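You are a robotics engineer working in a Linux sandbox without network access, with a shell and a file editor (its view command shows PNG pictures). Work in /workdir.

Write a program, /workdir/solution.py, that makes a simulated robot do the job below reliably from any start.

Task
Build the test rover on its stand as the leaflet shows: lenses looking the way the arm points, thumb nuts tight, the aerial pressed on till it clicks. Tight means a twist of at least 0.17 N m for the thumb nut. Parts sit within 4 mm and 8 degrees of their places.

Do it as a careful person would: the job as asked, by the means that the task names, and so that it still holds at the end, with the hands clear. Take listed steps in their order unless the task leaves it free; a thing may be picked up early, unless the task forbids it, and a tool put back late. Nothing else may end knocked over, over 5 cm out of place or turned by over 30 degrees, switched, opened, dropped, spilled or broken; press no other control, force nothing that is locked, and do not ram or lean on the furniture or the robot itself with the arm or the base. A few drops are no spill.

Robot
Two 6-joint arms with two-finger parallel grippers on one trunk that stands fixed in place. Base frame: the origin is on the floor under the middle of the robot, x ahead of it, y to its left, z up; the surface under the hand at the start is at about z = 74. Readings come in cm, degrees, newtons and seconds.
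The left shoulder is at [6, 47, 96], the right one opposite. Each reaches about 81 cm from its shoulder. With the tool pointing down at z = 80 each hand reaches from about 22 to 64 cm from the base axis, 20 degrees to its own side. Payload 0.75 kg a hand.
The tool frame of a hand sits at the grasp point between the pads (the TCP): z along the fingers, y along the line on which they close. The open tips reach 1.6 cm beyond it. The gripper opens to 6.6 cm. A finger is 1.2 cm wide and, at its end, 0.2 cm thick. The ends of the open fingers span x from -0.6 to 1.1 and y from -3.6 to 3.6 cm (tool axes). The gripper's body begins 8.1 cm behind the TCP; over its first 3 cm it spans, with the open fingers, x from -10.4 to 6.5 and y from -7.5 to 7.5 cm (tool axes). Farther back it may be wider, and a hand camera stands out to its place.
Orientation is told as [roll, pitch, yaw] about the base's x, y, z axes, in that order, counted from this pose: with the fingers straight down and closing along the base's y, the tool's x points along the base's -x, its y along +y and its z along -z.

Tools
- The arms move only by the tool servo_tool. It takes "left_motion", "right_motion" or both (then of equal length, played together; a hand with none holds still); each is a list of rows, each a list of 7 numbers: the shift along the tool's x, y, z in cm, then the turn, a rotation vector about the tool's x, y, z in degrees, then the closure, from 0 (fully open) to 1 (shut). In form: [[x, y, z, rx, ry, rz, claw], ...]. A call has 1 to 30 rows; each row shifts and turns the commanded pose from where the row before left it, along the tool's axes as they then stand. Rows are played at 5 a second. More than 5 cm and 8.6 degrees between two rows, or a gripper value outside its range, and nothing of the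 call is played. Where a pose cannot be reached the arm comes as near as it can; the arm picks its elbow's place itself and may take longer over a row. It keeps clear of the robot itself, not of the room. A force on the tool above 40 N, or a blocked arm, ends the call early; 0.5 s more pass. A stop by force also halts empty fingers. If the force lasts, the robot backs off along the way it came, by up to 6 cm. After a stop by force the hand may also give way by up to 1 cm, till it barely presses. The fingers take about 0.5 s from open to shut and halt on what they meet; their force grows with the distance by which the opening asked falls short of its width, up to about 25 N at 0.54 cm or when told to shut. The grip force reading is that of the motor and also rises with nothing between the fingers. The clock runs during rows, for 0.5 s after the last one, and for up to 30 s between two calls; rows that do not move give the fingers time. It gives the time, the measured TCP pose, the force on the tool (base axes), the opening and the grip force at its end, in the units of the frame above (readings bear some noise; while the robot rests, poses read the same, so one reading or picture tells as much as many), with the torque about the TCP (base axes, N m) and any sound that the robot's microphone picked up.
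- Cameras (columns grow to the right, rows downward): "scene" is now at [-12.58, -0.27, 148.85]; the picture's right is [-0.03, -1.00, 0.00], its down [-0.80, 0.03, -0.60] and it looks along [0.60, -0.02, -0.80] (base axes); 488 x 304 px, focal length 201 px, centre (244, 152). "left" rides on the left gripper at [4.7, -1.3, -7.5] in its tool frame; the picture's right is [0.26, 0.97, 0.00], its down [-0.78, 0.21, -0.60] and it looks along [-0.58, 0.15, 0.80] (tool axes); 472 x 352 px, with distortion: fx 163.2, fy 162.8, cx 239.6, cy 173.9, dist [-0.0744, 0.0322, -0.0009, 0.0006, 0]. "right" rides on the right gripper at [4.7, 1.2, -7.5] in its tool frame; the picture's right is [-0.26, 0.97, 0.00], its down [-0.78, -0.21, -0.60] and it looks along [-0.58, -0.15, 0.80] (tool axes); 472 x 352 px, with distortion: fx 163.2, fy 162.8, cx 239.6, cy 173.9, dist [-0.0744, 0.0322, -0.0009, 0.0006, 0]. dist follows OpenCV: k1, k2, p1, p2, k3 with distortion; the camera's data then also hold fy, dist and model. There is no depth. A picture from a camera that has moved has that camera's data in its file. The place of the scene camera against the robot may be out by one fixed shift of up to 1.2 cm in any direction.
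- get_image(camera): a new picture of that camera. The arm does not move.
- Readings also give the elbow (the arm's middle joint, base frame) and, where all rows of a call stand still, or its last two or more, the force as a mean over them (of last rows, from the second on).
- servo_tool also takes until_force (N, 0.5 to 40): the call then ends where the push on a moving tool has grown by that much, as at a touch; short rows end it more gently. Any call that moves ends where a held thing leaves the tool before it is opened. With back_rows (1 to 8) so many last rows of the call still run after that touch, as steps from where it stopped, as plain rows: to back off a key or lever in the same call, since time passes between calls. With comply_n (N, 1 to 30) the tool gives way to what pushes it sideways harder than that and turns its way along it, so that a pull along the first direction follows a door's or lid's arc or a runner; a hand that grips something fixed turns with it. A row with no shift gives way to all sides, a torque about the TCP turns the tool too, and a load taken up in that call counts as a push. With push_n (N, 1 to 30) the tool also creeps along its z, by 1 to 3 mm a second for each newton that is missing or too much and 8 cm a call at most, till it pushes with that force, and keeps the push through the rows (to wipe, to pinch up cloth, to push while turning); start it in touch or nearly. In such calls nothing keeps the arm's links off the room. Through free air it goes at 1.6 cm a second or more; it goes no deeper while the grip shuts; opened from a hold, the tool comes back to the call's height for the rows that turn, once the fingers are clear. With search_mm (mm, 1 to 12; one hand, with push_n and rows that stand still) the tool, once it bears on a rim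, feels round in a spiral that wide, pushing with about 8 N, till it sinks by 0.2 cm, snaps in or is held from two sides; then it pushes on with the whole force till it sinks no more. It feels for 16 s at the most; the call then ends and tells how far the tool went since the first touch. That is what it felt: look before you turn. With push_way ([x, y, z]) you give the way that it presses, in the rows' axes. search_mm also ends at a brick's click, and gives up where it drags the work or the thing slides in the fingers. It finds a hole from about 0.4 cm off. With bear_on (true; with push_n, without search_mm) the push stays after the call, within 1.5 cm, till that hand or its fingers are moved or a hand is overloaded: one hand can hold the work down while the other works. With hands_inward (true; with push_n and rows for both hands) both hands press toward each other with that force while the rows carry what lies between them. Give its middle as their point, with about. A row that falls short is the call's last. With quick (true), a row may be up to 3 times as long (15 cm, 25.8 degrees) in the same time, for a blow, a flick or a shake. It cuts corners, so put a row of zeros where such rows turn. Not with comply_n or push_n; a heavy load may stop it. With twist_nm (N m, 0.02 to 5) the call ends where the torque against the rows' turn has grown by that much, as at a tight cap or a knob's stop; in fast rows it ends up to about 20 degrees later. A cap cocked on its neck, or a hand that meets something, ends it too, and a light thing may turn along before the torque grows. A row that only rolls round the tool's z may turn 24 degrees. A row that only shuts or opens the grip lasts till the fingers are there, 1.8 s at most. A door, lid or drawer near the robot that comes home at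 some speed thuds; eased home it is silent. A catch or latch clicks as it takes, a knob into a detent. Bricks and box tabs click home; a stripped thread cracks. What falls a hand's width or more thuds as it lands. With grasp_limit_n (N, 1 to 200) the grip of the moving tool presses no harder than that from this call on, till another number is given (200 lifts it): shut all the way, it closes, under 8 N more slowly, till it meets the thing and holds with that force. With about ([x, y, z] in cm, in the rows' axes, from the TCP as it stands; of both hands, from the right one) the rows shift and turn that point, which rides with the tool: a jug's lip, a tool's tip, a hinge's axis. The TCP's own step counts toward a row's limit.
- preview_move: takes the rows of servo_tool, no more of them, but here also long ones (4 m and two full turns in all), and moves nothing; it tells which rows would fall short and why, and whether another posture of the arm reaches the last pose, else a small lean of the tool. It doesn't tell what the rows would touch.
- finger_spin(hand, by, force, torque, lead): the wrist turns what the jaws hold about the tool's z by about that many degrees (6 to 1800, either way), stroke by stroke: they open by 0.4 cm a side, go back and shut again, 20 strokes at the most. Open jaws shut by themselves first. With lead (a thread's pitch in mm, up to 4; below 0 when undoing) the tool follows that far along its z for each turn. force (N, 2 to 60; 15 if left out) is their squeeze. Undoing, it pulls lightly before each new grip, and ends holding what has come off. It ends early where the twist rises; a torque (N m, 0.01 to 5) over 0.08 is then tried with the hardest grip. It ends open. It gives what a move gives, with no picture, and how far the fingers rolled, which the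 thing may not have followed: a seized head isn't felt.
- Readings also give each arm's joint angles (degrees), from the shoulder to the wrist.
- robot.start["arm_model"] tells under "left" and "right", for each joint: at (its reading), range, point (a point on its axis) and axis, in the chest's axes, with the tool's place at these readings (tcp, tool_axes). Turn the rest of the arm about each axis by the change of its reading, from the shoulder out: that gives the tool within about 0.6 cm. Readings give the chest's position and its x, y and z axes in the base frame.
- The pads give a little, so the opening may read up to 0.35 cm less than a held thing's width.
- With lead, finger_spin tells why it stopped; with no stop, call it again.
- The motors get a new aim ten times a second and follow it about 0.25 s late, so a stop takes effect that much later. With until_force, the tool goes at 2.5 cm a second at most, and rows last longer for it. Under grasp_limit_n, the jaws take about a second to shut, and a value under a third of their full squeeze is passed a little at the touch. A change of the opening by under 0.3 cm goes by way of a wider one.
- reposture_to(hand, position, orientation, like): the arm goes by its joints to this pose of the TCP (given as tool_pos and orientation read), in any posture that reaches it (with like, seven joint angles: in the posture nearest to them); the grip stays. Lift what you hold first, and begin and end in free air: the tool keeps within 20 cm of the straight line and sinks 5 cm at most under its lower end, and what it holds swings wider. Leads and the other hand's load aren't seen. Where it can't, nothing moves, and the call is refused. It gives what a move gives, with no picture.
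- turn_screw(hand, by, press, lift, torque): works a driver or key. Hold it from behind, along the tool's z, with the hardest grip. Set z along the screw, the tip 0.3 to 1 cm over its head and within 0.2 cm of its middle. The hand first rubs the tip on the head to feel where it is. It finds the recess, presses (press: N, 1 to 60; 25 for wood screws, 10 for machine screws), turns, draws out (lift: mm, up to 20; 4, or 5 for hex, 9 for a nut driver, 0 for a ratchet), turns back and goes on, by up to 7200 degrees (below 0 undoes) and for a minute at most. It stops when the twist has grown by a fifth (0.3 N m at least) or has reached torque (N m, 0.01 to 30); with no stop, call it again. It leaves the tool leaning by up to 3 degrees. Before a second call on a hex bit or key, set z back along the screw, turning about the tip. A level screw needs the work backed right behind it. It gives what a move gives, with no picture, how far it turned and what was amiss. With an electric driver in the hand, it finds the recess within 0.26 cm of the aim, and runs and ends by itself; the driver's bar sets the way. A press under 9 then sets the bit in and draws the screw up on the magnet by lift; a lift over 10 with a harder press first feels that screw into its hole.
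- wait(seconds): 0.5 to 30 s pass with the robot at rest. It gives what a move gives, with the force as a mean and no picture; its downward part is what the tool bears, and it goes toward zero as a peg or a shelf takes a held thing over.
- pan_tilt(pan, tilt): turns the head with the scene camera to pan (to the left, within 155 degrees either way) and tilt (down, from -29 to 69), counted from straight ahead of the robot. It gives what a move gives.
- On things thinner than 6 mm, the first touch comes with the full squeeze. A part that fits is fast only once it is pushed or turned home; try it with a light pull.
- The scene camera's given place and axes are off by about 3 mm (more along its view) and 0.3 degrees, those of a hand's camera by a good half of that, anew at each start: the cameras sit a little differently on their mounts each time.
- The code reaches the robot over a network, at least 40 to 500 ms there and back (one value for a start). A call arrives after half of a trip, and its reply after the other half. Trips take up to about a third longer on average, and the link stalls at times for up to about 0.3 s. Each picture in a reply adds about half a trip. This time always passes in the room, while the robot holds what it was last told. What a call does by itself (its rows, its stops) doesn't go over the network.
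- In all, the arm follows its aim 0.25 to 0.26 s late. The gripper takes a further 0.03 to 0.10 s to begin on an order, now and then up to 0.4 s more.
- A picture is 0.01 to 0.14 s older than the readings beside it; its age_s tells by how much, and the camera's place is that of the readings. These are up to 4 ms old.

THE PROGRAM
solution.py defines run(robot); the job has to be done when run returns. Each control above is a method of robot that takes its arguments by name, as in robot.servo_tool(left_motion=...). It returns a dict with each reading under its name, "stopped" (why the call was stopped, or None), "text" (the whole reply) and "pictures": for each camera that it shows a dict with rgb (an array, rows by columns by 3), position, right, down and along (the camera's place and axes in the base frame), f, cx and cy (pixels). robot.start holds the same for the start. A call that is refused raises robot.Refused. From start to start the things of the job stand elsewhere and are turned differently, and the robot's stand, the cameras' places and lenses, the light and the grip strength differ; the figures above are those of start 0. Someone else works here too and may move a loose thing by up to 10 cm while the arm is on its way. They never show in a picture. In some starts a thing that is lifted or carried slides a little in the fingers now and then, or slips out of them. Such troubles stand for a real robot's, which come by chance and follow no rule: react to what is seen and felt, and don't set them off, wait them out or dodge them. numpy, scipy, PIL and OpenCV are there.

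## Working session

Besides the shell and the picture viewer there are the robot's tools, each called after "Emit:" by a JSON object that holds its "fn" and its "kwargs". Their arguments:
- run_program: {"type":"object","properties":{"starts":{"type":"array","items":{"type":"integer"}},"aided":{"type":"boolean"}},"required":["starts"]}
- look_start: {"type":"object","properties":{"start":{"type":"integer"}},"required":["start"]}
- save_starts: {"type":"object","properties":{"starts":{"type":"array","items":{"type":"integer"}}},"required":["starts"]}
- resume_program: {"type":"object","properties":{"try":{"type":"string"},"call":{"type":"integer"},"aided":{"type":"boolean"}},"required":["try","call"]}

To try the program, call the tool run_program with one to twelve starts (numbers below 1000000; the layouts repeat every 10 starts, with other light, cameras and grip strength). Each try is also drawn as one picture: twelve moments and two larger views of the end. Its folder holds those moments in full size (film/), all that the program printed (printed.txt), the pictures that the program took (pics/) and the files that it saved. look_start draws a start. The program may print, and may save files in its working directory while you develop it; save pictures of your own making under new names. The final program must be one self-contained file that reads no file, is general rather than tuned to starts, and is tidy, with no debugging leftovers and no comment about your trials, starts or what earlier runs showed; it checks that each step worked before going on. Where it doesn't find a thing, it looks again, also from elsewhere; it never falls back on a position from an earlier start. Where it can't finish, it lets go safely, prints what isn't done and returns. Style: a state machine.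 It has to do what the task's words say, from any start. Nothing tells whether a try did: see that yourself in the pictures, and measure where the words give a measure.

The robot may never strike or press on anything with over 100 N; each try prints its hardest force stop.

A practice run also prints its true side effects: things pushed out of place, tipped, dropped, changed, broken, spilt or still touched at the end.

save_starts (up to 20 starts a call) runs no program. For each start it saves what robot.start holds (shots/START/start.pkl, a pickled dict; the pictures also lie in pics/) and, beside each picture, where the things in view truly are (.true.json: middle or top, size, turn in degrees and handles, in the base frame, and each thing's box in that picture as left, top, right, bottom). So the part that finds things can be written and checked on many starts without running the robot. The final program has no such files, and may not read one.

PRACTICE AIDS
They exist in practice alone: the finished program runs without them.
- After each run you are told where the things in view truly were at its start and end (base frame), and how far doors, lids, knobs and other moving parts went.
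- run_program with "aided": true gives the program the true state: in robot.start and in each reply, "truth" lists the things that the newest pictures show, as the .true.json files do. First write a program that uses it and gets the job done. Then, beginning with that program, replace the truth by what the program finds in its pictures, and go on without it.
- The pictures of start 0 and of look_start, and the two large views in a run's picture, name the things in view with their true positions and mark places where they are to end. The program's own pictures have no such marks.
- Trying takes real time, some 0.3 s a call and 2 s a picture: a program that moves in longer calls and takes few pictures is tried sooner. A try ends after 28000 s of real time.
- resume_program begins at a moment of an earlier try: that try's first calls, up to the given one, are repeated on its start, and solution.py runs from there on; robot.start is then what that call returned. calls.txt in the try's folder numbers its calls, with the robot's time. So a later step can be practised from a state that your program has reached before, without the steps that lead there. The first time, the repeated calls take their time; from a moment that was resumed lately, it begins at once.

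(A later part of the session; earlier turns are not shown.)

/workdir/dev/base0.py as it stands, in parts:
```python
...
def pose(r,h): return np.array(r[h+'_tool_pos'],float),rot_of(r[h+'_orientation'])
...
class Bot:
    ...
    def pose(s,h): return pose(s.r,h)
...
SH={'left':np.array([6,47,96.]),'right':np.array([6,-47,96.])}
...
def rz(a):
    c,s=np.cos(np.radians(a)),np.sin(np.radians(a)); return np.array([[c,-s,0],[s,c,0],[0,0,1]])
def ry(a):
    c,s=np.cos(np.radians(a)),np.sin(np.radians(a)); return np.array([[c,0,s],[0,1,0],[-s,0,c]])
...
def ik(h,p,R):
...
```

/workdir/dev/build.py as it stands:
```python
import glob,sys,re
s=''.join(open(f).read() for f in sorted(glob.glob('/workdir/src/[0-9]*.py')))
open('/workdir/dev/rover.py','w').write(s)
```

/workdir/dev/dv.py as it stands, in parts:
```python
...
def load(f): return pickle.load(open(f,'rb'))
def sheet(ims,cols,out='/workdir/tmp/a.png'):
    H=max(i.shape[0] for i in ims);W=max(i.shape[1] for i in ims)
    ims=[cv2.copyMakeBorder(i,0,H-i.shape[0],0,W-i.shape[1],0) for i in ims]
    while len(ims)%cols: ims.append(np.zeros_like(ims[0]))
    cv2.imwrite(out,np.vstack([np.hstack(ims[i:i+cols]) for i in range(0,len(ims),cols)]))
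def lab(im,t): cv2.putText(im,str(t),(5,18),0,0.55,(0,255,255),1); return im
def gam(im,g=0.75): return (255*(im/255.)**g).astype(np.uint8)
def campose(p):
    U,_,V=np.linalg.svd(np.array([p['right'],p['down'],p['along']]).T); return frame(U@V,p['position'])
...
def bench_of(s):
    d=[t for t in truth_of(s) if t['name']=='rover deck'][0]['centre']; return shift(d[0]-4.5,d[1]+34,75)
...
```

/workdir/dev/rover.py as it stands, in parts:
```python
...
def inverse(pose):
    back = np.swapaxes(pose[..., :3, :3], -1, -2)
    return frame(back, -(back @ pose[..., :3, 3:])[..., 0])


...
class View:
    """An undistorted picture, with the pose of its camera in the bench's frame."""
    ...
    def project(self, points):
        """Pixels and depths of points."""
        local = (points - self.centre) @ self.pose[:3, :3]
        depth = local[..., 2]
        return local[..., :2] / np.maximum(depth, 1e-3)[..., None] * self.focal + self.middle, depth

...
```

```bash
cd /workdir; cat > dev/fr.py <<'E'
from base0 import *
import glob
np.set_printoptions(precision=2,suppress=True,linewidth=200,sign=' ',floatmode='fixed')
log=pickle.load(open(sorted(glob.glob('/workdir/runs/*/log.pkl'))[-1],'rb')); h='right'
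def axes(q):
    A=rz(q[0]); F=A@ry(q[1]+q[2]); G=F@rz(q[3]); R=G@ry(q[4]); s=SH[h]
    e=s+A@ry(q[1]+11.25)[:,2]*30.59; w=e+F[:,2]*30
    return np.array([s,s,e,w,w,w]),np.array([[0,0,1],A[:,1],A[:,1],F[:,2],G[:,1],R[:,2]]),w+R[:,2]*20
C=[];M=[];T=[]
for qc,r in log:
    q=ik(h,*pose(r,h)); P,A,t=axes(q); tau=np.c_[A,np.cross(A,t-P)/100]@np.r_[r[h+'_moment'],r[h+'_contact_force']]
    C.append(qc-log[0][0]);M.append(q-log[0][0]);T.append(tau)
C,M,T=map(np.array,(C,M,T))
im=np.full((6*190,1500,3),255,np.uint8)
for j in range(6):
    sc=(30 if j<3 else 13)
    cv2.line(im,(0,190*j+120),(1500,190*j+120),(200,200,200))
    for D,c,k in((C,(255,0,0),sc),(M,(0,0,255),sc),(T,(0,150,0),-20 if j<3 else -80)):
        P=np.c_[np.arange(len(D))*13+10,190*j+120-D[:,j]*k].astype(np.int32); cv2.polylines(im,[P],False,c,1,cv2.LINE_AA)
        for p in P: cv2.circle(im,tuple(p),2,c,-1)
cv2.imwrite('/workdir/tmp/a.png',im)
for i in list(range(0,40,4))+list(range(40,62)): print(i,C[i,0].round(1),(C-M)[i],T[i])
E
cd dev; python3 fr.py
```

```text
0 0.0 [-0.34 -0.20  0.60  0.18 -0.80 -0.31] [-0.22  0.57  1.74 -0.03  1.22  0.04]
4 0.4 [ 0.07  0.03  0.56 -0.21 -0.24  0.60] [ 0.39 -1.19 -1.16  0.01 -0.51 -0.09]
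8 0.8 [ 0.39  0.00  0.71 -0.05 -0.15  0.56] [-0.65 -1.08 -0.91 -0.26 -0.34 -0.08]
12 1.2 [ 0.30 -0.05  0.42 -0.14 -0.08  0.17] [-0.19 -0.77 -0.43 -0.11 -0.10 -0.07]
16 1.4 [ 0.16 -0.07  0.32 -0.11 -0.42 -0.14] [-0.13 -1.10 -0.27 -0.01  0.26 -0.02]
20 1.0 [-0.25 -0.54  0.38 -0.28 -0.90 -0.46] [-0.15  1.06  2.34 -0.02  1.49  0.08]
24 0.6 [-0.22 -0.93  0.30 -0.43 -0.54  0.01] [-0.39  0.70  0.61 -0.04  0.26  0.08]
28 0.2 [-0.24 -1.29  0.38 -0.48 -0.64 -0.21] [ 0.24  0.69 -0.36  0.17 -0.52  0.10]
32 -0.2 [-0.42 -1.60  0.07  0.01 -0.27 -0.59] [ 0.50  1.45 -0.62  0.20 -1.00  0.05]
36 -0.5 [-0.30 -1.71 -0.08 -0.29 -0.49 -0.29] [ 0.32  1.70  1.00  0.21  0.23  0.10]
40 0.1 [ 0.30 -1.02  0.63 -0.07 -0.29  0.16] [-0.93 -0.38 -0.99 -0.33 -0.72 -0.08]
41 0.4 [ 0.28 -0.68  0.73 -0.15 -0.20  0.38] [-0.33 -0.57 -1.92 -0.22 -1.41 -0.13]
42 0.7 [ 0.40 -0.45  0.96 -0.11 -0.79  0.59] [ 0.49  0.20  0.68 -0.00  0.45 -0.09]
43 1.0 [ 0.34 -0.08  1.05 -0.12 -0.61  0.37] [-0.02 -1.28 -1.28 -0.06 -0.61 -0.07]
44 0.7 [ 0.02 -0.39  0.65 -0.00 -0.89 -0.31] [ 0.51  0.04 -0.31  0.21 -0.23  0.08]
45 0.4 [-0.24 -0.80  0.58 -0.02 -1.10 -0.58] [ 0.10  1.13  1.52  0.10  0.87  0.06]
46 0.1 [-0.28 -1.00  0.09 -0.59 -0.77 -0.00] [ 0.27  1.29  1.28  0.22  0.62  0.12]
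47 -0.2 [-0.34 -1.36  0.19 -0.40 -0.93 -0.28] [ 0.18  1.27  1.22  0.11  0.57  0.06]
48 -0.5 [-0.38 -1.57 -0.23 -0.19 -0.58 -0.51] [-0.25  1.48  0.24  0.07 -0.31  0.11]
49 -0.8 [-0.24 -1.45 -0.31 -0.56 -0.75 -0.19] [-0.29  1.84  1.07  0.02  0.25  0.09]
50 0.2 [ 0.22 -0.38  0.36  0.27 -0.27  0.36] [ 0.35 -0.20 -1.66 -0.01 -1.31 -0.12]
51 0.2 [ 0.20 -0.39  0.30  0.16 -0.30  0.41] [ 0.05 -0.70 -2.03 -0.10 -1.39 -0.09]
52 0.2 [ 0.19 -0.37  0.25  0.16 -0.27  0.40] [ 0.20 -0.24 -1.54 -0.04 -1.17 -0.11]
53 1.2 [ 0.07  0.15  0.91  0.20 -0.40  0.14] [ 0.60 -0.40  0.05  0.05  0.17 -0.11]
54 0.2 [-0.27 -1.14  0.66 -0.30 -1.08 -0.44] [ 0.56  1.46  1.85  0.23  1.01  0.08]
55 -0.8 [-0.37 -2.19  1.17 -0.13 -1.59 -0.55] [-0.35  1.99  1.24  0.05  0.33  0.12]
56 -0.8 [-0.40 -2.20  1.23  0.20 -1.43 -0.70] [ 0.07  1.92  0.90  0.15  0.07  0.09]
57 1.2 [ 0.25 -0.65  2.18  0.17 -1.18  0.18] [-0.51 -1.01 -0.17 -0.28  0.22 -0.12]
58 1.2 [ 0.22 -0.68  2.11  0.15 -1.37  0.14] [ 0.19 -0.58  0.08 -0.03  0.27 -0.08]
59 -0.8 [ 0.01 -2.75  1.92 -0.42 -1.98 -0.30] [-0.19  2.11  1.30  0.08  0.33  0.10]
60 -0.8 [ 0.01 -2.64  1.83 -0.36 -1.69 -0.25] [-0.14  2.42  1.36  0.10  0.28  0.12]
61 -0.4 [ 0.40 -2.52  1.93 -0.30 -1.71 -0.21] [-0.42  1.22  0.13  0.02 -0.28  0.09]
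```

View /workdir/tmp/a.png

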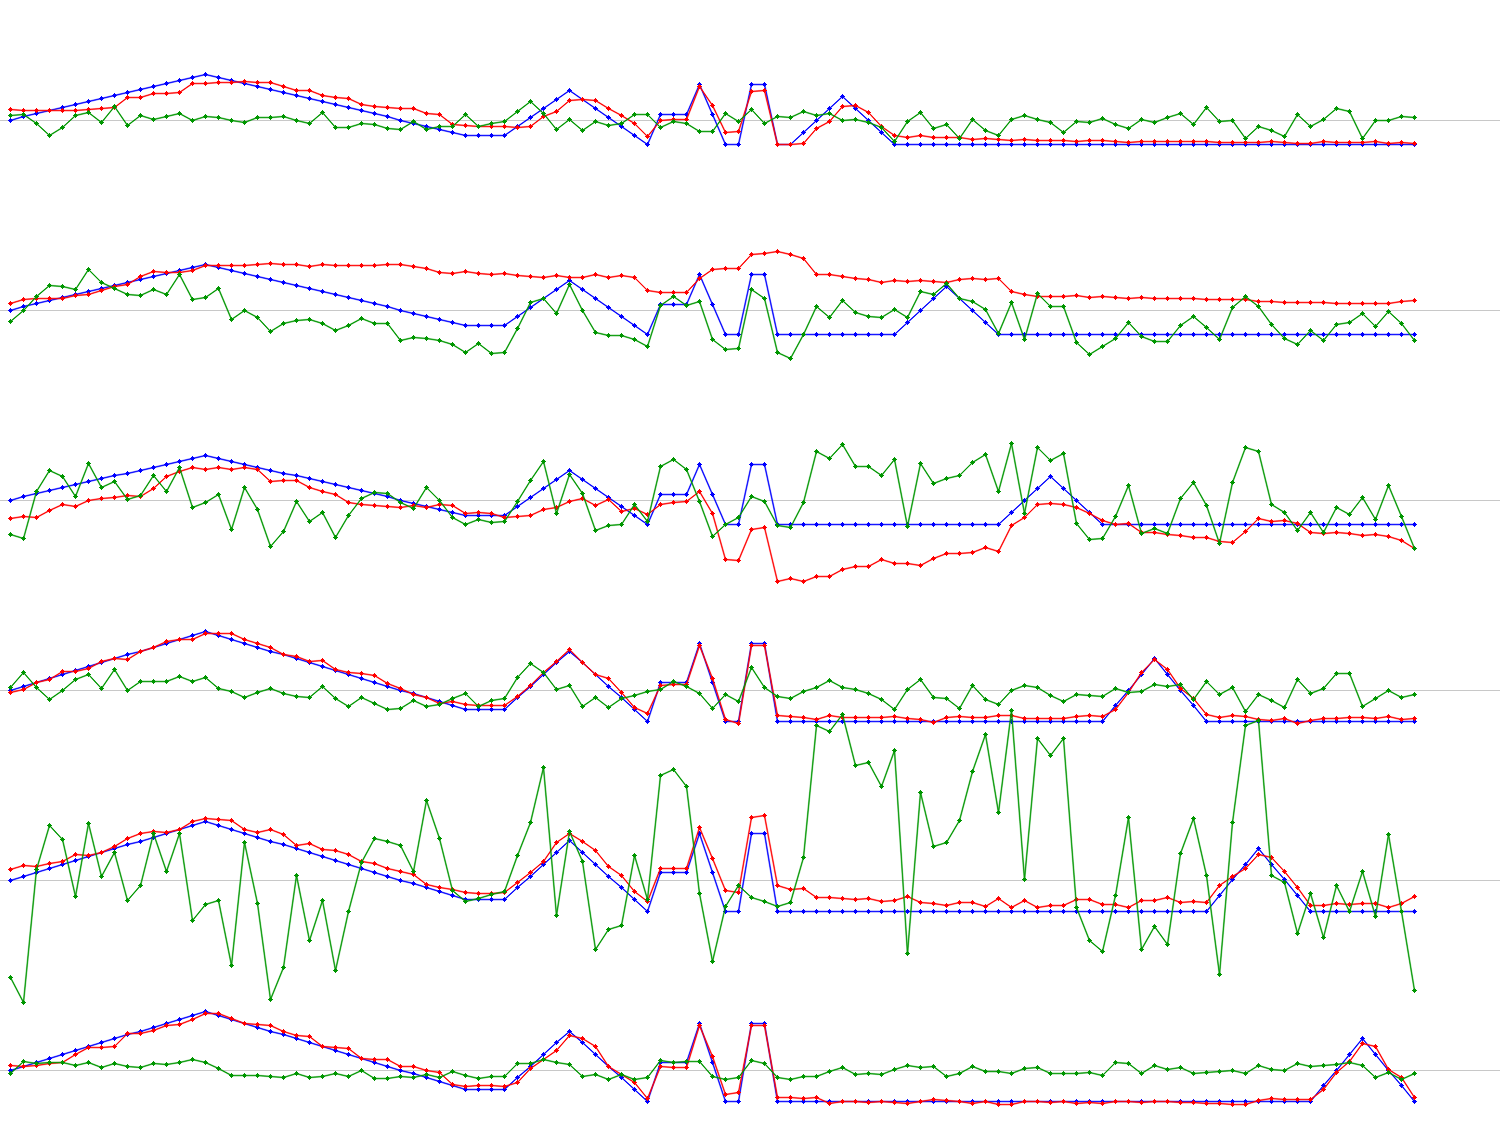

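```bash
cd /workdir/dev; cat >> fr.py <<'E'
print()
for i,(qc,r) in enumerate(log):
    p,R=fk(h,qc); pm,Rm=pose(r,h)
    print(i,'%.1f'%r['time'],rz(-35)@(p-fk(h,log[0][0])[0]),'err',rz(-35)@(pm-p),rz(-35)@Rot.from_matrix(Rm@R.T).as_rotvec(degrees=True),(rz(-35)@r[h+'_contact_force']).round(0).astype(int),np.delete(r[h+'_joint angles'],2)[[1,2,4]])
E
python3 fr.py | tail -109 | head -92
```

```text
0 3.5 [ 0.00  0.00  0.00] err [-0.02  0.31  0.07] [-0.05  0.40  0.10] [-6  0  0] [ 38.40  62.70  54.90]
1 4.3 [-0.15  0.19 -0.21] err [ 0.00  0.16  0.05] [-0.28  0.39  0.31] [-9 -1  0] [ 38.50  62.70  55.20]
2 5.1 [-0.29  0.38 -0.43] err [ 0.16  0.13  0.24] [-0.14 -0.12  0.39] [ 0  0  1] [ 38.50  62.70  55.20]
3 6.0 [-0.44  0.57 -0.64] err [ 0.16 -0.00  0.29] [-0.27 -0.23  0.44] [ 4  1  2] [ 38.50  63.00  55.30]
4 6.8 [-0.59  0.76 -0.85] err [ 0.17 -0.01  0.36] [-0.02 -0.36  0.45] [ 2  1  2] [ 38.50  63.10  55.50]
5 7.7 [-0.74  0.96 -1.05] err [ 0.17 -0.20  0.42] [-0.22 -0.28  0.16] [-2  0  2] [ 38.60  63.10  56.00]
6 8.5 [-0.90  1.15 -1.26] err [ 0.25 -0.29  0.48] [-0.15 -0.61 -0.13] [ 3 -1  3] [ 38.70  63.30  56.00]
7 9.4 [-1.05  1.34 -1.46] err [ 0.28 -0.31  0.46] [-0.06 -0.65 -0.01] [-1  0  2] [ 38.80  63.30  56.30]
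8 10.2 [-1.21  1.53 -1.66] err [ 0.27 -0.38  0.44] [-0.14 -0.58  0.13] [ 1 -1  2] [ 39.00  63.30  56.70]
9 11.1 [-1.36  1.72 -1.86] err [ 0.19 -0.24  0.46] [-0.29 -0.32 -0.16] [-2  0  1] [ 39.00  63.40  57.30]
10 11.9 [-1.52  1.91 -2.06] err [ 0.19 -0.27  0.36] [-0.07 -0.18 -0.03] [-1  0  1] [ 39.20  63.50  57.60]
11 12.9 [-1.68  2.11 -2.25] err [ 0.17 -0.21  0.20] [-0.13 -0.12  0.11] [ 3  0  2] [ 39.40  63.80  57.70]
12 13.8 [-1.84  2.30 -2.44] err [ 0.17 -0.27  0.20] [ 0.09 -0.30 -0.17] [ 0  0  1] [ 39.40  64.10  57.80]
13 14.7 [-2.00  2.49 -2.64] err [ 0.19 -0.39  0.25] [-0.16 -0.43 -0.00] [ 3 -1  3] [ 39.40  64.30  57.90]
14 15.5 [-2.17  2.68 -2.83] err [ 0.08 -0.28  0.25] [-0.36 -0.17  0.17] [-3  0  1] [ 39.40  64.40  58.60]
15 16.4 [-2.33  2.87 -3.01] err [ 0.15 -0.34  0.28] [-0.21 -0.25 -0.05] [-2 -1  1] [ 39.60  64.40  58.90]
16 17.2 [-2.17  2.68 -2.83] err [ 0.01 -0.12  0.08] [ 0.15  0.18 -0.29] [-2  0  2] [ 39.60  64.40  58.80]
17 18.0 [-2.00  2.49 -2.64] err [-0.13  0.07 -0.08] [ 0.42  0.62 -0.15] [-5  0  0] [ 39.60  64.30  58.60]
18 18.9 [-1.84  2.30 -2.44] err [-0.09  0.18 -0.25] [ 0.26  0.49  0.06] [ 3  0  0] [ 39.60  64.40  58.00]
19 19.7 [-1.68  2.11 -2.25] err [-0.15  0.24 -0.42] [ 0.33  0.74 -0.07] [-1  0  0] [ 39.60  64.40  57.80]
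20 20.5 [-1.52  1.91 -2.06] err [-0.20  0.35 -0.42] [ 0.41  1.09 -0.20] [-8  0 -1] [ 39.70  64.00  58.00]
21 21.4 [-1.36  1.72 -1.86] err [-0.22  0.24 -0.56] [ 0.09  1.16  0.04] [-5  0  0] [ 39.70  63.90  57.60]
22 22.2 [-1.21  1.53 -1.66] err [-0.09  0.24 -0.66] [ 0.23  0.80 -0.07] [ 1  0 -1] [ 39.60  64.00  56.70]
23 23.3 [-1.05  1.34 -1.46] err [-0.20  0.33 -0.70] [ 0.24  1.24 -0.14] [-4  0  0] [ 39.70  63.60  57.00]
24 24.1 [-0.90  1.15 -1.26] err [-0.14  0.36 -0.84] [ 0.41  1.16  0.15] [-1 -1 -1] [ 39.70  63.60  56.40]
25 24.9 [-0.74  0.96 -1.05] err [-0.20  0.30 -0.92] [ 0.13  1.41  0.07] [-6  1 -1] [ 39.70  63.40  56.40]
26 25.8 [-0.59  0.76 -0.85] err [-0.16  0.38 -0.95] [ 0.33  1.43 -0.14] [-1  1 -1] [ 39.70  63.20  56.10]
27 26.8 [-0.44  0.57 -0.64] err [-0.08  0.34 -1.03] [ 0.33  1.25  0.17] [ 2  0 -1] [ 39.60  63.10  55.50]
28 27.6 [-0.29  0.38 -0.43] err [-0.16  0.40 -1.21] [ 0.54  1.57 -0.04] [ 4  1 -1] [ 39.60  63.10  55.30]
29 28.4 [-0.15  0.19 -0.21] err [-0.18  0.40 -1.36] [ 0.39  1.68 -0.21] [ 4  1 -1] [ 39.60  63.10  54.90]
30 29.3 [ 0.00  0.00  0.00] err [-0.23  0.45 -1.52] [ 0.23  1.90  0.12] [ 4  1 -3] [ 39.60  63.10  54.70]
31 30.1 [ 0.14 -0.19  0.22] err [-0.33  0.50 -1.68] [ 0.18  2.20 -0.02] [ 2  0 -2] [ 39.60  63.10  54.60]
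32 31.0 [ 0.29 -0.38  0.43] err [-0.19  0.44 -1.70] [ 0.24  1.80 -0.12] [ 7  1 -3] [ 39.50  63.10  53.70]
33 31.8 [ 0.43 -0.57  0.65] err [-0.28  0.48 -1.80] [ 0.20  1.99 -0.16] [ 4  1 -3] [ 39.40  63.10  53.60]
34 32.6 [ 0.57 -0.76  0.87] err [-0.35  0.34 -1.93] [ 0.34  2.28  0.07] [ 1  1 -3] [ 39.40  63.10  53.40]
35 33.5 [ 0.71 -0.95  1.10] err [-0.32  0.45 -2.01] [ 0.50  2.37  0.01] [ 1  0 -3] [ 39.40  62.90  53.10]
36 34.3 [ 0.71 -0.95  1.10] err [-0.30  0.40 -1.96] [ 0.42  2.27 -0.03] [ 0  1 -3] [ 39.30  62.90  53.10]
37 35.2 [ 0.71 -0.95  1.10] err [-0.27  0.39 -1.91] [ 0.42  2.17 -0.03] [ 1  0 -4] [ 39.30  62.90  53.10]
38 36.0 [ 0.71 -0.95  1.10] err [-0.26  0.38 -1.86] [ 0.42  2.17 -0.03] [ 1  0 -4] [ 39.30  62.80  53.10]
39 37.0 [ 0.29 -0.38  0.43] err [-0.09 -0.01 -1.26] [-0.04  1.40  0.26] [ 2 -1 -2] [ 39.30  62.80  53.80]
40 37.8 [-0.15  0.19 -0.21] err [ 0.09 -0.30 -0.72] [ 0.00  0.69 -0.16] [ 3 -2  0] [ 39.20  62.80  54.70]
41 38.7 [-0.59  0.76 -0.85] err [ 0.19 -0.25 -0.27] [-0.00  0.14  0.05] [ 7 -1  0] [ 39.20  63.00  55.50]
42 39.6 [-1.05  1.34 -1.46] err [ 0.13 -0.38  0.05] [-0.10  0.25  0.16] [-3  1  0] [ 39.20  63.10  56.90]
43 40.4 [-1.52  1.91 -2.06] err [ 0.27 -0.31  0.51] [ 0.01 -0.38  0.01] [ 2  0  2] [ 39.20  63.30  57.70]
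44 41.5 [-1.05  1.34 -1.46] err [-0.04 -0.02 -0.10] [ 0.11  0.64 -0.27] [ 2  1  0] [ 39.20  63.30  57.10]
45 42.3 [-0.59  0.76 -0.85] err [-0.18  0.26 -0.61] [ 0.23  1.33 -0.28] [-4  0 -1] [ 39.30  63.30  56.30]
46 43.1 [-0.15  0.19 -0.21] err [-0.30  0.47 -1.10] [ 0.57  1.68  0.17] [-2  1 -2] [ 39.30  63.30  55.20]
47 44.0 [ 0.29 -0.38  0.43] err [-0.32  0.48 -1.46] [ 0.51  2.10  0.01] [-2  0 -2] [ 39.30  63.00  54.30]
48 44.8 [ 0.71 -0.95  1.10] err [-0.39  0.46 -1.92] [ 0.42  2.37 -0.13] [ 3  0 -3] [ 39.20  63.00  53.30]
49 45.7 [ 1.11 -1.52  1.78] err [-0.44  0.41 -1.90] [ 0.66  2.50 -0.06] [ 0  0 -3] [ 38.80  62.80  52.50]
50 46.5 [-0.29  0.38 -0.43] err [ 0.04 -0.31 -0.21] [-0.41  0.29  0.17] [ 7  0  0] [ 38.70  63.10  55.00]
51 47.4 [-0.29  0.38 -0.43] err [ 0.00 -0.26 -0.26] [-0.32  0.38  0.21] [ 7  0  1] [ 38.70  63.20  55.00]
52 48.2 [-0.29  0.38 -0.43] err [-0.01 -0.25 -0.27] [-0.32  0.38  0.21] [ 6  0  0] [ 38.70  63.30  55.00]
53 49.0 [-1.84  2.30 -2.44] err [ 0.30 -0.12  0.67] [-0.23 -0.67  0.14] [-2  1  1] [ 39.20  63.60  58.10]
54 49.9 [-0.29  0.38 -0.43] err [-0.17  0.38 -0.92] [ 0.45  1.57 -0.18] [-4  1 -2] [ 39.50  62.80  55.80]
55 50.7 [ 1.11 -1.52  1.78] err [-0.14  0.42 -1.83] [ 0.39  2.59 -0.20] [ 0  0 -3] [ 39.50  61.30  53.30]
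56 51.6 [ 1.11 -1.52  1.78] err [-0.07  0.37 -1.77] [ 0.13  2.38 -0.24] [ 1  0 -3] [ 39.50  61.30  53.20]
57 52.7 [-1.84  2.30 -2.44] err [ 0.53 -0.28  0.55] [-0.20 -0.37  0.04] [-2 -1  2] [ 40.00  62.30  58.90]
58 53.5 [-1.84  2.30 -2.44] err [ 0.43 -0.25  0.45] [-0.17 -0.07  0.04] [-2  0  1] [ 40.00  62.30  59.10]
59 54.6 [ 1.11 -1.52  1.78] err [-0.00  0.09 -2.00] [ 0.57  2.80 -0.41] [ 0  0 -3] [ 40.10  60.60  53.60]
60 55.4 [ 1.11 -1.52  1.78] err [ 0.06  0.08 -1.90] [ 0.49  2.49 -0.35] [ 1  0 -4] [ 40.00  60.60  53.50]
61 56.3 [ 1.12 -1.09  1.78] err [ 0.09 -0.36 -1.70] [ 0.40  2.29 -0.70] [ 3 -1 -2] [ 39.90  60.50  53.40]
62 57.2 [ 1.13 -0.66  1.78] err [ 0.27 -0.26 -1.15] [ 0.26  1.28 -0.59] [ 11   0   0] [ 39.30  60.80  52.70]
63 58.1 [ 1.13 -0.22  1.78] err [ 0.27 -0.39 -1.15] [ 0.34  1.29 -0.44] [11 -1 -1] [ 39.30  60.80  52.70]
64 58.9 [ 1.13  0.21  1.78] err [ 0.21 -0.29 -1.22] [ 0.24  1.39 -0.39] [ 12   0   0] [ 39.20  61.00  52.60]
65 59.8 [ 1.13 -0.22  1.78] err [ 0.17  0.15 -1.21] [ 0.24  1.39  0.01] [ 8  0 -1] [ 39.20  61.10  52.60]
66 60.6 [ 1.13 -0.66  1.78] err [ 0.17  0.33 -1.18] [ 0.25  1.39  0.21] [ 9  0 -1] [ 39.10  61.10  52.60]
67 61.5 [ 1.12 -1.09  1.78] err [ 0.15  0.26 -1.18] [ 0.27  1.28  0.11] [ 7  1 -1] [ 39.10  61.20  52.60]
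68 62.3 [ 1.11 -1.52  1.78] err [ 0.19  0.40 -1.16] [ 0.27  1.28  0.31] [ 10   2   0] [ 39.10  61.20  52.50]
69 63.1 [ 1.09 -1.52  1.34] err [ 0.10  0.29 -0.76] [ 0.16  1.18  0.27] [-5  0  0] [ 39.10  61.10  52.90]
70 64.1 [ 1.07 -1.52  0.91] err [ 0.30  0.31 -0.25] [ 0.10  0.27  0.22] [ 6 -1  1] [ 39.10  61.20  52.30]
71 64.9 [ 1.05 -1.52  0.48] err [ 0.27  0.19  0.09] [-0.09 -0.04  0.13] [ 1  1  1] [ 39.10  61.40  52.20]
72 65.9 [ 1.02 -1.52  0.05] err [ 0.26  0.30  0.47] [ 0.26 -0.42  0.11] [ 1  0  2] [ 39.10  61.40  52.20]
73 66.8 [ 1.05 -1.52  0.48] err [ 0.16  0.34 -0.11] [ 0.34  0.29  0.16] [ 4  1  1] [ 39.20  61.50  52.40]
74 67.6 [ 1.07 -1.52  0.91] err [ 0.11  0.25 -0.60] [ 0.25  0.78  0.21] [ 8  0  0] [ 39.20  61.60  52.40]
75 68.4 [ 1.09 -1.52  1.34] err [ 0.12  0.25 -1.06] [ 0.27  0.98  0.11] [11  1 -1] [ 39.10  61.70  52.10]
76 69.3 [ 1.11 -1.52  1.78] err [-0.03  0.27 -1.54] [ 0.33  1.89  0.26] [ 5  1 -2] [ 39.10  61.70  52.50]
77 70.1 [ 0.95 -1.52  1.51] err [ 0.01  0.25 -1.28] [ 0.34  1.29  0.26] [ 12   0   0] [ 38.70  62.50  52.00]
78 71.0 [ 0.79 -1.52  1.23] err [-0.10  0.20 -1.16] [ 0.21  1.58  0.11] [ 1  0 -2] [ 38.70  62.70  52.60]
79 71.8 [ 0.63 -1.52  0.96] err [ 0.06  0.19 -1.03] [ 0.21  0.98  0.11] [ 10   0   1] [ 38.60  63.10  52.00]
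80 72.6 [ 0.46 -1.51  0.69] err [ 0.16  0.17 -0.79] [ 0.20  0.78  0.11] [ 9  0  0] [ 38.60  63.10  52.20]
81 73.5 [ 0.63 -1.52  0.96] err [-0.00  0.18 -1.06] [ 0.20  1.18  0.11] [ 10   1   0] [ 38.60  63.20  52.10]
82 74.3 [ 0.79 -1.52  1.23] err [-0.27  0.17 -1.38] [ 0.28  1.99  0.15] [-1  0 -3] [ 38.60  63.10  52.60]
83 75.2 [ 0.95 -1.52  1.51] err [-0.34  0.24 -1.42] [ 0.39  2.09  0.10] [-3  0 -4] [ 38.60  62.80  52.70]
84 76.0 [ 1.11 -1.52  1.78] err [-0.27  0.22 -1.52] [ 0.33  1.89  0.16] [-4  0 -3] [ 38.60  62.60  52.20]
85 76.9 [ 1.12 -1.19  1.77] err [-0.22  0.00 -1.39] [-0.30  1.73  0.16] [ 1  0 -2] [ 38.60  62.40  52.20]
86 77.7 [ 1.12 -0.87  1.77] err [-0.16  0.01 -1.34] [-0.21  1.49  0.13] [ 6  1 -1] [ 38.60  62.40  52.00]
87 78.5 [ 1.12 -0.54  1.77] err [-0.20  0.12 -1.25] [ 0.12  1.73  0.14] [-4  0 -2] [ 38.60  62.20  52.50]
88 79.4 [ 1.13 -0.21  1.78] err [-0.21  0.09 -1.23] [-0.07  1.75  0.18] [-2  0 -2] [ 38.60  62.10  52.60]
89 80.3 [ 1.12 -0.54  1.77] err [-0.23  0.21 -1.19] [ 0.39  1.83  0.08] [-3  0 -2] [ 38.50  62.10  52.80]
90 81.4 [ 1.12 -0.87  1.77] err [-0.12  0.12 -1.13] [ 0.05  1.49  0.17] [ 3 -1 -1] [ 38.50  62.10  52.40]
91 82.2 [ 1.12 -1.19  1.77] err [-0.10  0.24 -1.08] [ 0.52  1.46  0.08] [ 5  0 -1] [ 38.50  62.10  52.40]
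```

```bash
cd /workdir; cat dev/sets.py dev/ba.py; ls runs/009_start43 | head -40; python3 - <<'E'
import pickle
d=pickle.load(open('shots/0/start.pkl','rb'))
print(d.keys())
for k,p in d['pictures'].items(): print(k,{a:b for a,b in p.items() if a!='rgb'})
print(d['arm_model']['right'])
E
```

```text
from dv import *
FIX=['table','stand','rack','holders']
def shapes(): return {k[:-6]:Shape(v()) for k,v in vars(rover).items() if k.endswith('_model')}
def make(run,s,SH):
    B=bench_of(s); Bi=inverse(B); bodies=[Body(k,SH[k],np.eye(4)) for k in FIX]
    for t in truth_of(s):
        k=KIND[t['name']]; b=Body(k,SH[k],None)
        b.alts=[Bi@shift(*t['centre'])@turn(EZ,t['yaw']+y)@turn(EY,g*t['tilt'])@shift(*-SH[k].middle) for g in (1,-1) for y in ((0,180) if k=='leg' else range(0,360,10))] if t['tilt'] else None
        b.pose=Bi@shift(*t['centre'])@turn(EZ,t['yaw'])@shift(*-SH[k].middle); b.truth=t; bodies.append(b)
    bodies.append(Body('whip',SH['whip'],shift(-17,-8,.6)))
    views=[]
    for f in sorted(glob.glob(f'/workdir/runs/{run}/v*.pkl')):
        d=load(f); C=campose(d['pic']); v=View(d['pic'],Bi@C); v.read=v.pose.copy(); v.name=f.split('/')[-1][1:-4]; v.r=d['r']; v.cam=d['cam']
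        if d['cam']!='scene': v.hide_fingers(inverse(toolpose(d['r'],d['cam']))@C,d['r'][d['cam']+'_gripper_width'],6)
        views.append(v)
    return bodies,views
RUNS=[('007_start1',1),('010_start58',58),('010_start43',43)]
def coarse(v,bodies,scen):
    c=Contour(v,bodies,scen,26,spacing=7); P,e,w,pull=c.match(8)
    J=-np.cross(P-v.centre,pull); S=cv2.GaussianBlur(c.strength.astype(np.float32),(25,1),4)*10
    g=np.radians(np.arange(-7,7.1,1)); G=np.array(list(itertools.product(g,g,g)))
    i=np.clip(np.rint((G@J.T+26)*2).astype(int),0,S.shape[1]-1)
    sc=(np.log(np.minimum(S,1)+.2)[np.arange(len(P)),i]*(.2+c.contrast)).sum(1); v.pose=screw(np.r_[G[sc.argmax()],0,0,0],v.centre)@v.pose
if __name__=='__main__':
    SH=shapes(); out={}
    for run,s in RUNS:
        bodies,views=make(run,s,SH); sure=[b for b in bodies if getattr(b,'alts',None) is None]; t=time.time()
        for v in views:
            if v.cam!='scene': coarse(v,sure,sure)
            for reach,bl in((10,(4,4,3,3,2)),(6,(2,1.5,1.5,1,1))):
                c=Contour(v,sure,sure,reach); adjust([c],{v:(v.read,spread(4,1))},bl)
            tw=twist_between(v.read,v.pose,v.read[:3,3]); v.q=c.support[c.contrast>.5].mean()
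        print(run,(time.time()-t)/len(views),np.array([v.q for v in views]))
        for b in bodies:
            if b not in sure:
                vs=sorted([v for v in views if v.shows(v.project(b.centre)[0])],key=lambda v:norm(v.centre-b.centre))[:5]; sc=[]
                for T in b.alts:
                    b.pose=T; cs=[Contour(v,[b],sure,8) for v in vs]; [c.match(3) for c in cs]; sc.append(np.mean(np.concatenate([c.support[c.contrast>.5] for c in cs])))
                b.pose=b.alts[int(np.argmax(sc))]; print(b.name,max(sc),np.argmax(sc))
        out[run]=([b.pose for b in bodies],[v.pose for v in views])
        if s==58: sheet([lab(overlay(views[i],bodies,S=1.4),views[i].name) for i in (1,14,27,31,38,43)],3)
    pickle.dump(out,open('/workdir/tmp/poses.pkl','wb'))
def loadsets():
    SH=shapes(); saved=load('/workdir/tmp/poses.pkl'); out={}
    for run,s in RUNS:
        bodies,views=make(run,s,SH)
        for o,T in zip(bodies+views,saved[run][0]+saved[run][1]): o.pose=T
        out[s]=(bodies,views)
    return out
def savesets(S): pickle.dump({run:([b.pose for b in S[s][0]],[v.pose for v in S[s][1]]) for run,s in RUNS},open('/workdir/tmp/poses.pkl','wb'))
# fits the float literals of src/30_models.py; usage: ba.py blur blur ...
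from sets import *
import ast
F='/workdir/src/30_models.py'; src=open(F).read(); tree=ast.parse(src); P=[]
class Tr(ast.NodeTransformer):
    fn=None
    def visit_FunctionDef(s,n):
        s.fn=n.name[:-6] if n.name.endswith('_model') else None; s.generic_visit(n); s.fn=None; return n
    def visit_Constant(s,n):
        if isinstance(n.value,float) and s.fn:
            P.append((s.fn,n.lineno,n.col_offset,n.end_col_offset,n.value)); return ast.parse(f'PV[{len(P)-1}]',mode='eval').body
        return n
tree=ast.fix_missing_locations(Tr().visit(tree)); PV=np.array([p[4] for p in P]); P0=PV.copy(); env=dict(vars(rover),PV=PV); exec(compile(tree,F,'exec'),env)
lines=src.split('\n'); ang=np.array([lines[p[1]-1][:p[2]].rstrip('-').endswith(('EX, ','EY, ')) for p in P]); psig=np.where(ang,10,0.5)
names=sorted({p[0] for p in P}); SH={k:Shape(env[k+'_model']()) for k in names}
saved=load('/workdir/tmp/poses.pkl'); sets=[]
for run,s in RUNS:
    bodies,views=make(run,s,SH)
    for o,T in zip(bodies+views,saved[run][0]+saved[run][1]): o.pose=T
    sets.append((run,s,bodies,views))
class Lite(Shape):
    def __init__(s,solids): s.round=np.array([x.round for x in solids]); s.pose=np.array([x.pose for x in solids]); s.half=np.array([x.half for x in solids])
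PRI=load('/workdir/tmp/pri.pkl'); n=len(P); slot={}
for _,_,bodies,views in sets:
    for o in bodies[4:]+views: slot[o]=n; n+=6
for blur in map(float,sys.argv[1:]):
    pert={k:[] for k in names}
    for i,p in enumerate(P):
        PV[i]+=1e-3; pert[p[0]].append((i,Lite(env[p[0]+'_model']()))); PV[i]-=1e-3
    A=np.zeros((n,n)); g=np.zeros(n); I=np.arange(len(P)); ps=np.where(abs(P0)<.65,.001 if blur>.9 else .02,psig); A[I,I]=1/ps**2; g[I]=(P0-PV)/ps**2; Q=[]; E2=[]
    for run,s,bodies,views in sets:
        Bi=inverse(bench_of(s))
        for b in bodies[4:]:
            sl=slice(slot[b],slot[b]+6); t=getattr(b,'truth',None)
            if t is None: T0=shift(*b.pose[:3,3]); C=spread(.05,.5)
            elif t['tilt']: T0=b.pose.copy(); T0[:3,3]+=carry(Bi,t['centre'])-b.centre; C=spread(3,.025)
            else: T0=Bi@shift(*t['centre'])@turn(EZ,t['yaw'])@shift(*-b.shape.middle); C=spread([.1,.1,.3],.025)
            K=np.linalg.inv(C); A[sl,sl]+=K; g[sl]+=K@twist_between(b.pose,T0,b.centre)
            if t and run==RUNS[0][0]:
                S=b.shape; J=np.zeros((3,n))
                for i,L in pert[b.name]: J[:,i]=(np.ptp(L.points(S.edge_solids,S.edge_spots),axis=0)-(S.high-S.low))/1e-3
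                A+=J.T@J/.03**2; g+=J.T@(t['size']-(S.high-S.low))/.03**2
        for v in views:
            sl=slice(slot[v],slot[v]+6); K=np.linalg.inv(spread(.5,.15) if v.cam!='scene' else spread(.5,1)); A[sl,sl]+=K; g[sl]+=K@twist_between(v.pose,PRI.get((s,v.name),v.read),v.centre)
            for b in bodies: b.shape.outline(carry(inverse(b.pose),v.centre)); b.dev=b.shape.dev
            c=Contour(v,bodies,bodies,int(2.5*blur+2),spacing=2); X,e,w,pull=c.match(blur); v.q=c.support[c.contrast>.5].mean(); Q.append(v.q); E2.append((w*e*e).sum()/w.sum())
            w=w/(0.7*blur)**2
            for k,b in enumerate(bodies):
                m=c.owner==k
                if not m.any(): continue
                cols=list(range(slot[v],slot[v]+6)); J=[-np.cross(X[m]-v.centre,pull[m]),-pull[m]]
                if b in slot: cols+=range(slot[b],slot[b]+6); J+=[np.cross(X[m]-b.centre,pull[m]),pull[m]]
                pl=pull[m]@b.pose[:3,:3]
                for i,L in pert[b.name]: cols.append(i); J.append((((L.points(c.dev[0][m],c.dev[1][m])-c.local[m])/1e-3)*pl).sum(1)[:,None])
                J=np.hstack(J); A[np.ix_(cols,cols)]+=J.T*w[m]@J; g[cols]+=J.T@(w[m]*e[m])
    C=np.linalg.inv(A); x=C@g*1.5; PV+=np.clip(x[:len(P)],-.3*psig*blur,.3*psig*blur); sd=np.sqrt(np.diag(C))[:len(P)]
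    for o,k in slot.items(): o.pose=screw(x[k:k+6],o.centre)@o.pose
    SH={k:Shape(env[k+'_model']()) for k in names}
    for _,_,bodies,_ in sets:
        for b in bodies: b.shape=SH[b.name]
    print(blur,'q %.3f min %.2f rms %.2f step %.3f'%(np.mean(Q),min(Q),np.sqrt(np.mean(E2)),np.abs(x[:len(P)][~ang]).mean()),flush=True)
for p,v,d in list(zip(P,PV,sd)).__class__(sorted(zip(P,PV,sd),key=lambda z:(z[0][1],-z[0][2]))):
    l=lines[p[1]-1]; t=f'{v:.2f}'; pre=l[:p[2]]
    if v<0 and pre.endswith('-'): pre=pre[:-1]; t=t[1:]
    lines[p[1]-1]=pre+t+l[p[3]:]
open(F,'w').write('\n'.join(lines))
print('unsure',[(p[0],round(float(v),2)) for p,v,d in zip(P,PV,sd) if d>.06])
print('poor',[(s,v.name[:3],round(float(v.q),2)) for _,s,_,views in sets for v in views if v.q<np.mean(Q)-.12])
pickle.dump({run:([b.pose for b in bodies],[v.pose for v in views]) for run,s,bodies,views in sets},open('/workdir/tmp/poses.pkl','wb'))
calls.txt
film
film.png
pics
printed.txt
solution.py
v001_right_head.pkl
v001_right_head.png
v002_right_head.pkl
v002_right_head.png
v003_right_bat.pkl
v003_right_bat.png
v004_right_bat.pkl
v004_right_bat.png
v005_scene.pkl
v005_scene.png
v006_left_grip.pkl
v006_left_grip.png
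v007_scene.pkl
v007_scene.png
v008_left_grip.pkl
v008_left_grip.png
v009_scene.pkl
v009_scene.png
v010_left_grip.pkl
v010_left_grip.png
v011_scene.pkl
v011_scene.png
v012_left_grip.pkl
v012_left_grip.png
v013_scene.pkl
v013_scene.png
v014_right_claw.pkl
v014_right_claw.png
v015_right_claw.pkl
v015_right_claw.png
v016_right_claw.pkl
v016_right_claw.png
v017_right_claw.pkl
v017_right_claw.png
dict_keys(['stopped', 'text', 'time', 'left_tool_pos', 'left_orientation', 'left_contact_force', 'left_moment', 'left_gripper_width', 'left_grasp_force', 'left_joint angles', 'left_elbow', 'right_tool_pos', 'right_orientation', 'right_contact_force', 'right_moment', 'right_gripper_width', 'right_grasp_force', 'right_joint angles', 'right_elbow', 'chest position', 'chest axes', 'head pan, tilt', 'pictures', 'arm_model'])
scene {'position': array([-12.58,  -0.27, 148.85]), 'right': array([-0.0315, -0.9995,  0.    ]), 'down': array([-0.7985,  0.0252, -0.6014]), 'along': array([ 0.6011, -0.0189, -0.7989]), 'f': 201.2, 'cx': 244.0, 'cy': 152.0, 'age_s': 0.102}
right {'position': array([ 29.79, -22.54, 117.26]), 'right': array([ 0.2544,  0.9669, -0.0166]), 'down': array([ 0.7834, -0.1961,  0.5898]), 'along': array([ 0.5671, -0.1631, -0.8074]), 'f': 163.2, 'cx': 239.6, 'cy': 173.9, 'fy': 162.8, 'dist': array([-0.0744,  0.0322, -0.0009,  0.0006,  0.    ]), 'model': 'radial', 'age_s': 0.116}
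left {'position': array([ 29.88,   5.75, 105.46]), 'right': array([-0.2522,  0.9674,  0.0212]), 'down': array([0.7838, 0.1914, 0.5906]), 'along': array([ 0.5673,  0.1656, -0.8067]), 'f': 163.2, 'cx': 239.6, 'cy': 173.9, 'fy': 162.8, 'dist': array([-0.0744,  0.0322, -0.0009,  0.0006,  0.    ]), 'model': 'radial', 'age_s': 0.089}
{'at': [39.29, 2.44, 0.0, 80.22, -0.1, 98.41, 39.17], 'range': [[-175.0, 175.0], [-104.0, 70.0], [0.0, 0.0], [2.0, 178.0], [-175.0, 175.0], [-105.0, 126.0], [-175.0, 175.0]], 'point': [[6.0, -47.0, -4.81], [6.0, -47.0, 0.0], [6.0, -47.0, 0.0], [11.59, -42.42, 29.72], [26.95, -29.86, 32.27], [34.62, -23.58, 33.55], [34.48, -23.72, 23.08]], 'axis': [[0.0, 0.0, 1.0], [-0.6332, 0.774, 0.0], [0.0, 0.0, 0.0], [-0.6332, 0.774, 0.0], [0.7676, 0.628, 0.1278], [-0.633, 0.7741, -0.0017], [-0.0134, -0.0132, -0.9998]], 'slides': [False, False, False, False, False, False, False], 'tcp': [34.36, -23.85, 13.58], 'tool_axes': [[-0.9999, -0.0009, 0.0126], [-0.0011, 0.9999, -0.0132], [-0.0126, -0.0132, -0.9998]]}
```

View /workdir/runs/012_start0/film.png

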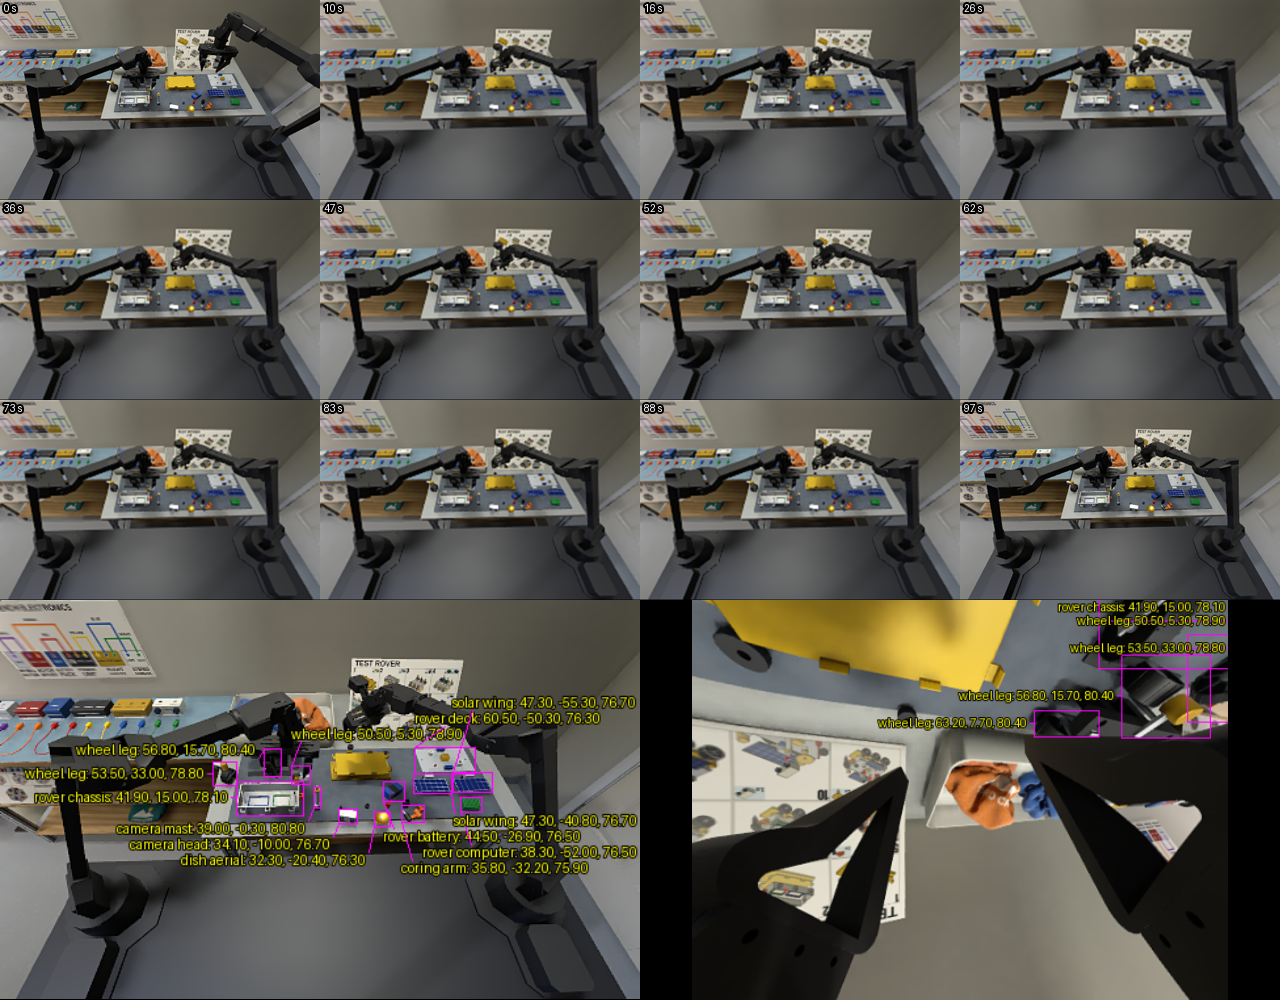

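```bash
cd /workdir; ls runs/012_start0/film; cat > /tmp/t.py <<'E'
import sys; sys.path.insert(0,'/workdir/dev')
from dv import *
ims=[]
for s in range(10):
    d=load(f'/workdir/shots/{s}/start.pkl'); p=d['pictures']['scene']; v=View(p,inverse(bench_of(s))@campose(p))
    X,Y=np.meshgrid(np.arange(24,-30,-1/6.),np.arange(56,-54,-1/6.),indexing='ij')
    px,_=v.project(np.stack([X,Y,0*X],-1)); ims.append(lab(gam(cv2.remap(v.rgb[:,:,::-1].copy(),px.astype(np.float32),None,cv2.INTER_CUBIC)),s))
d=load('/workdir/shots/0/start.pkl'); ims+=[gam(d['pictures'][c]['rgb'][:324,:,::-1].copy()) for c in('left','right')]
sheet(ims,3)
E
python3 /tmp/t.py
```

```text
00_0s.png
01_10s.png
02_16s.png
03_26s.png
04_36s.png
05_47s.png
06_52s.png
07_62s.png
08_73s.png
09_83s.png
10_88s.png
11_97s.png
```

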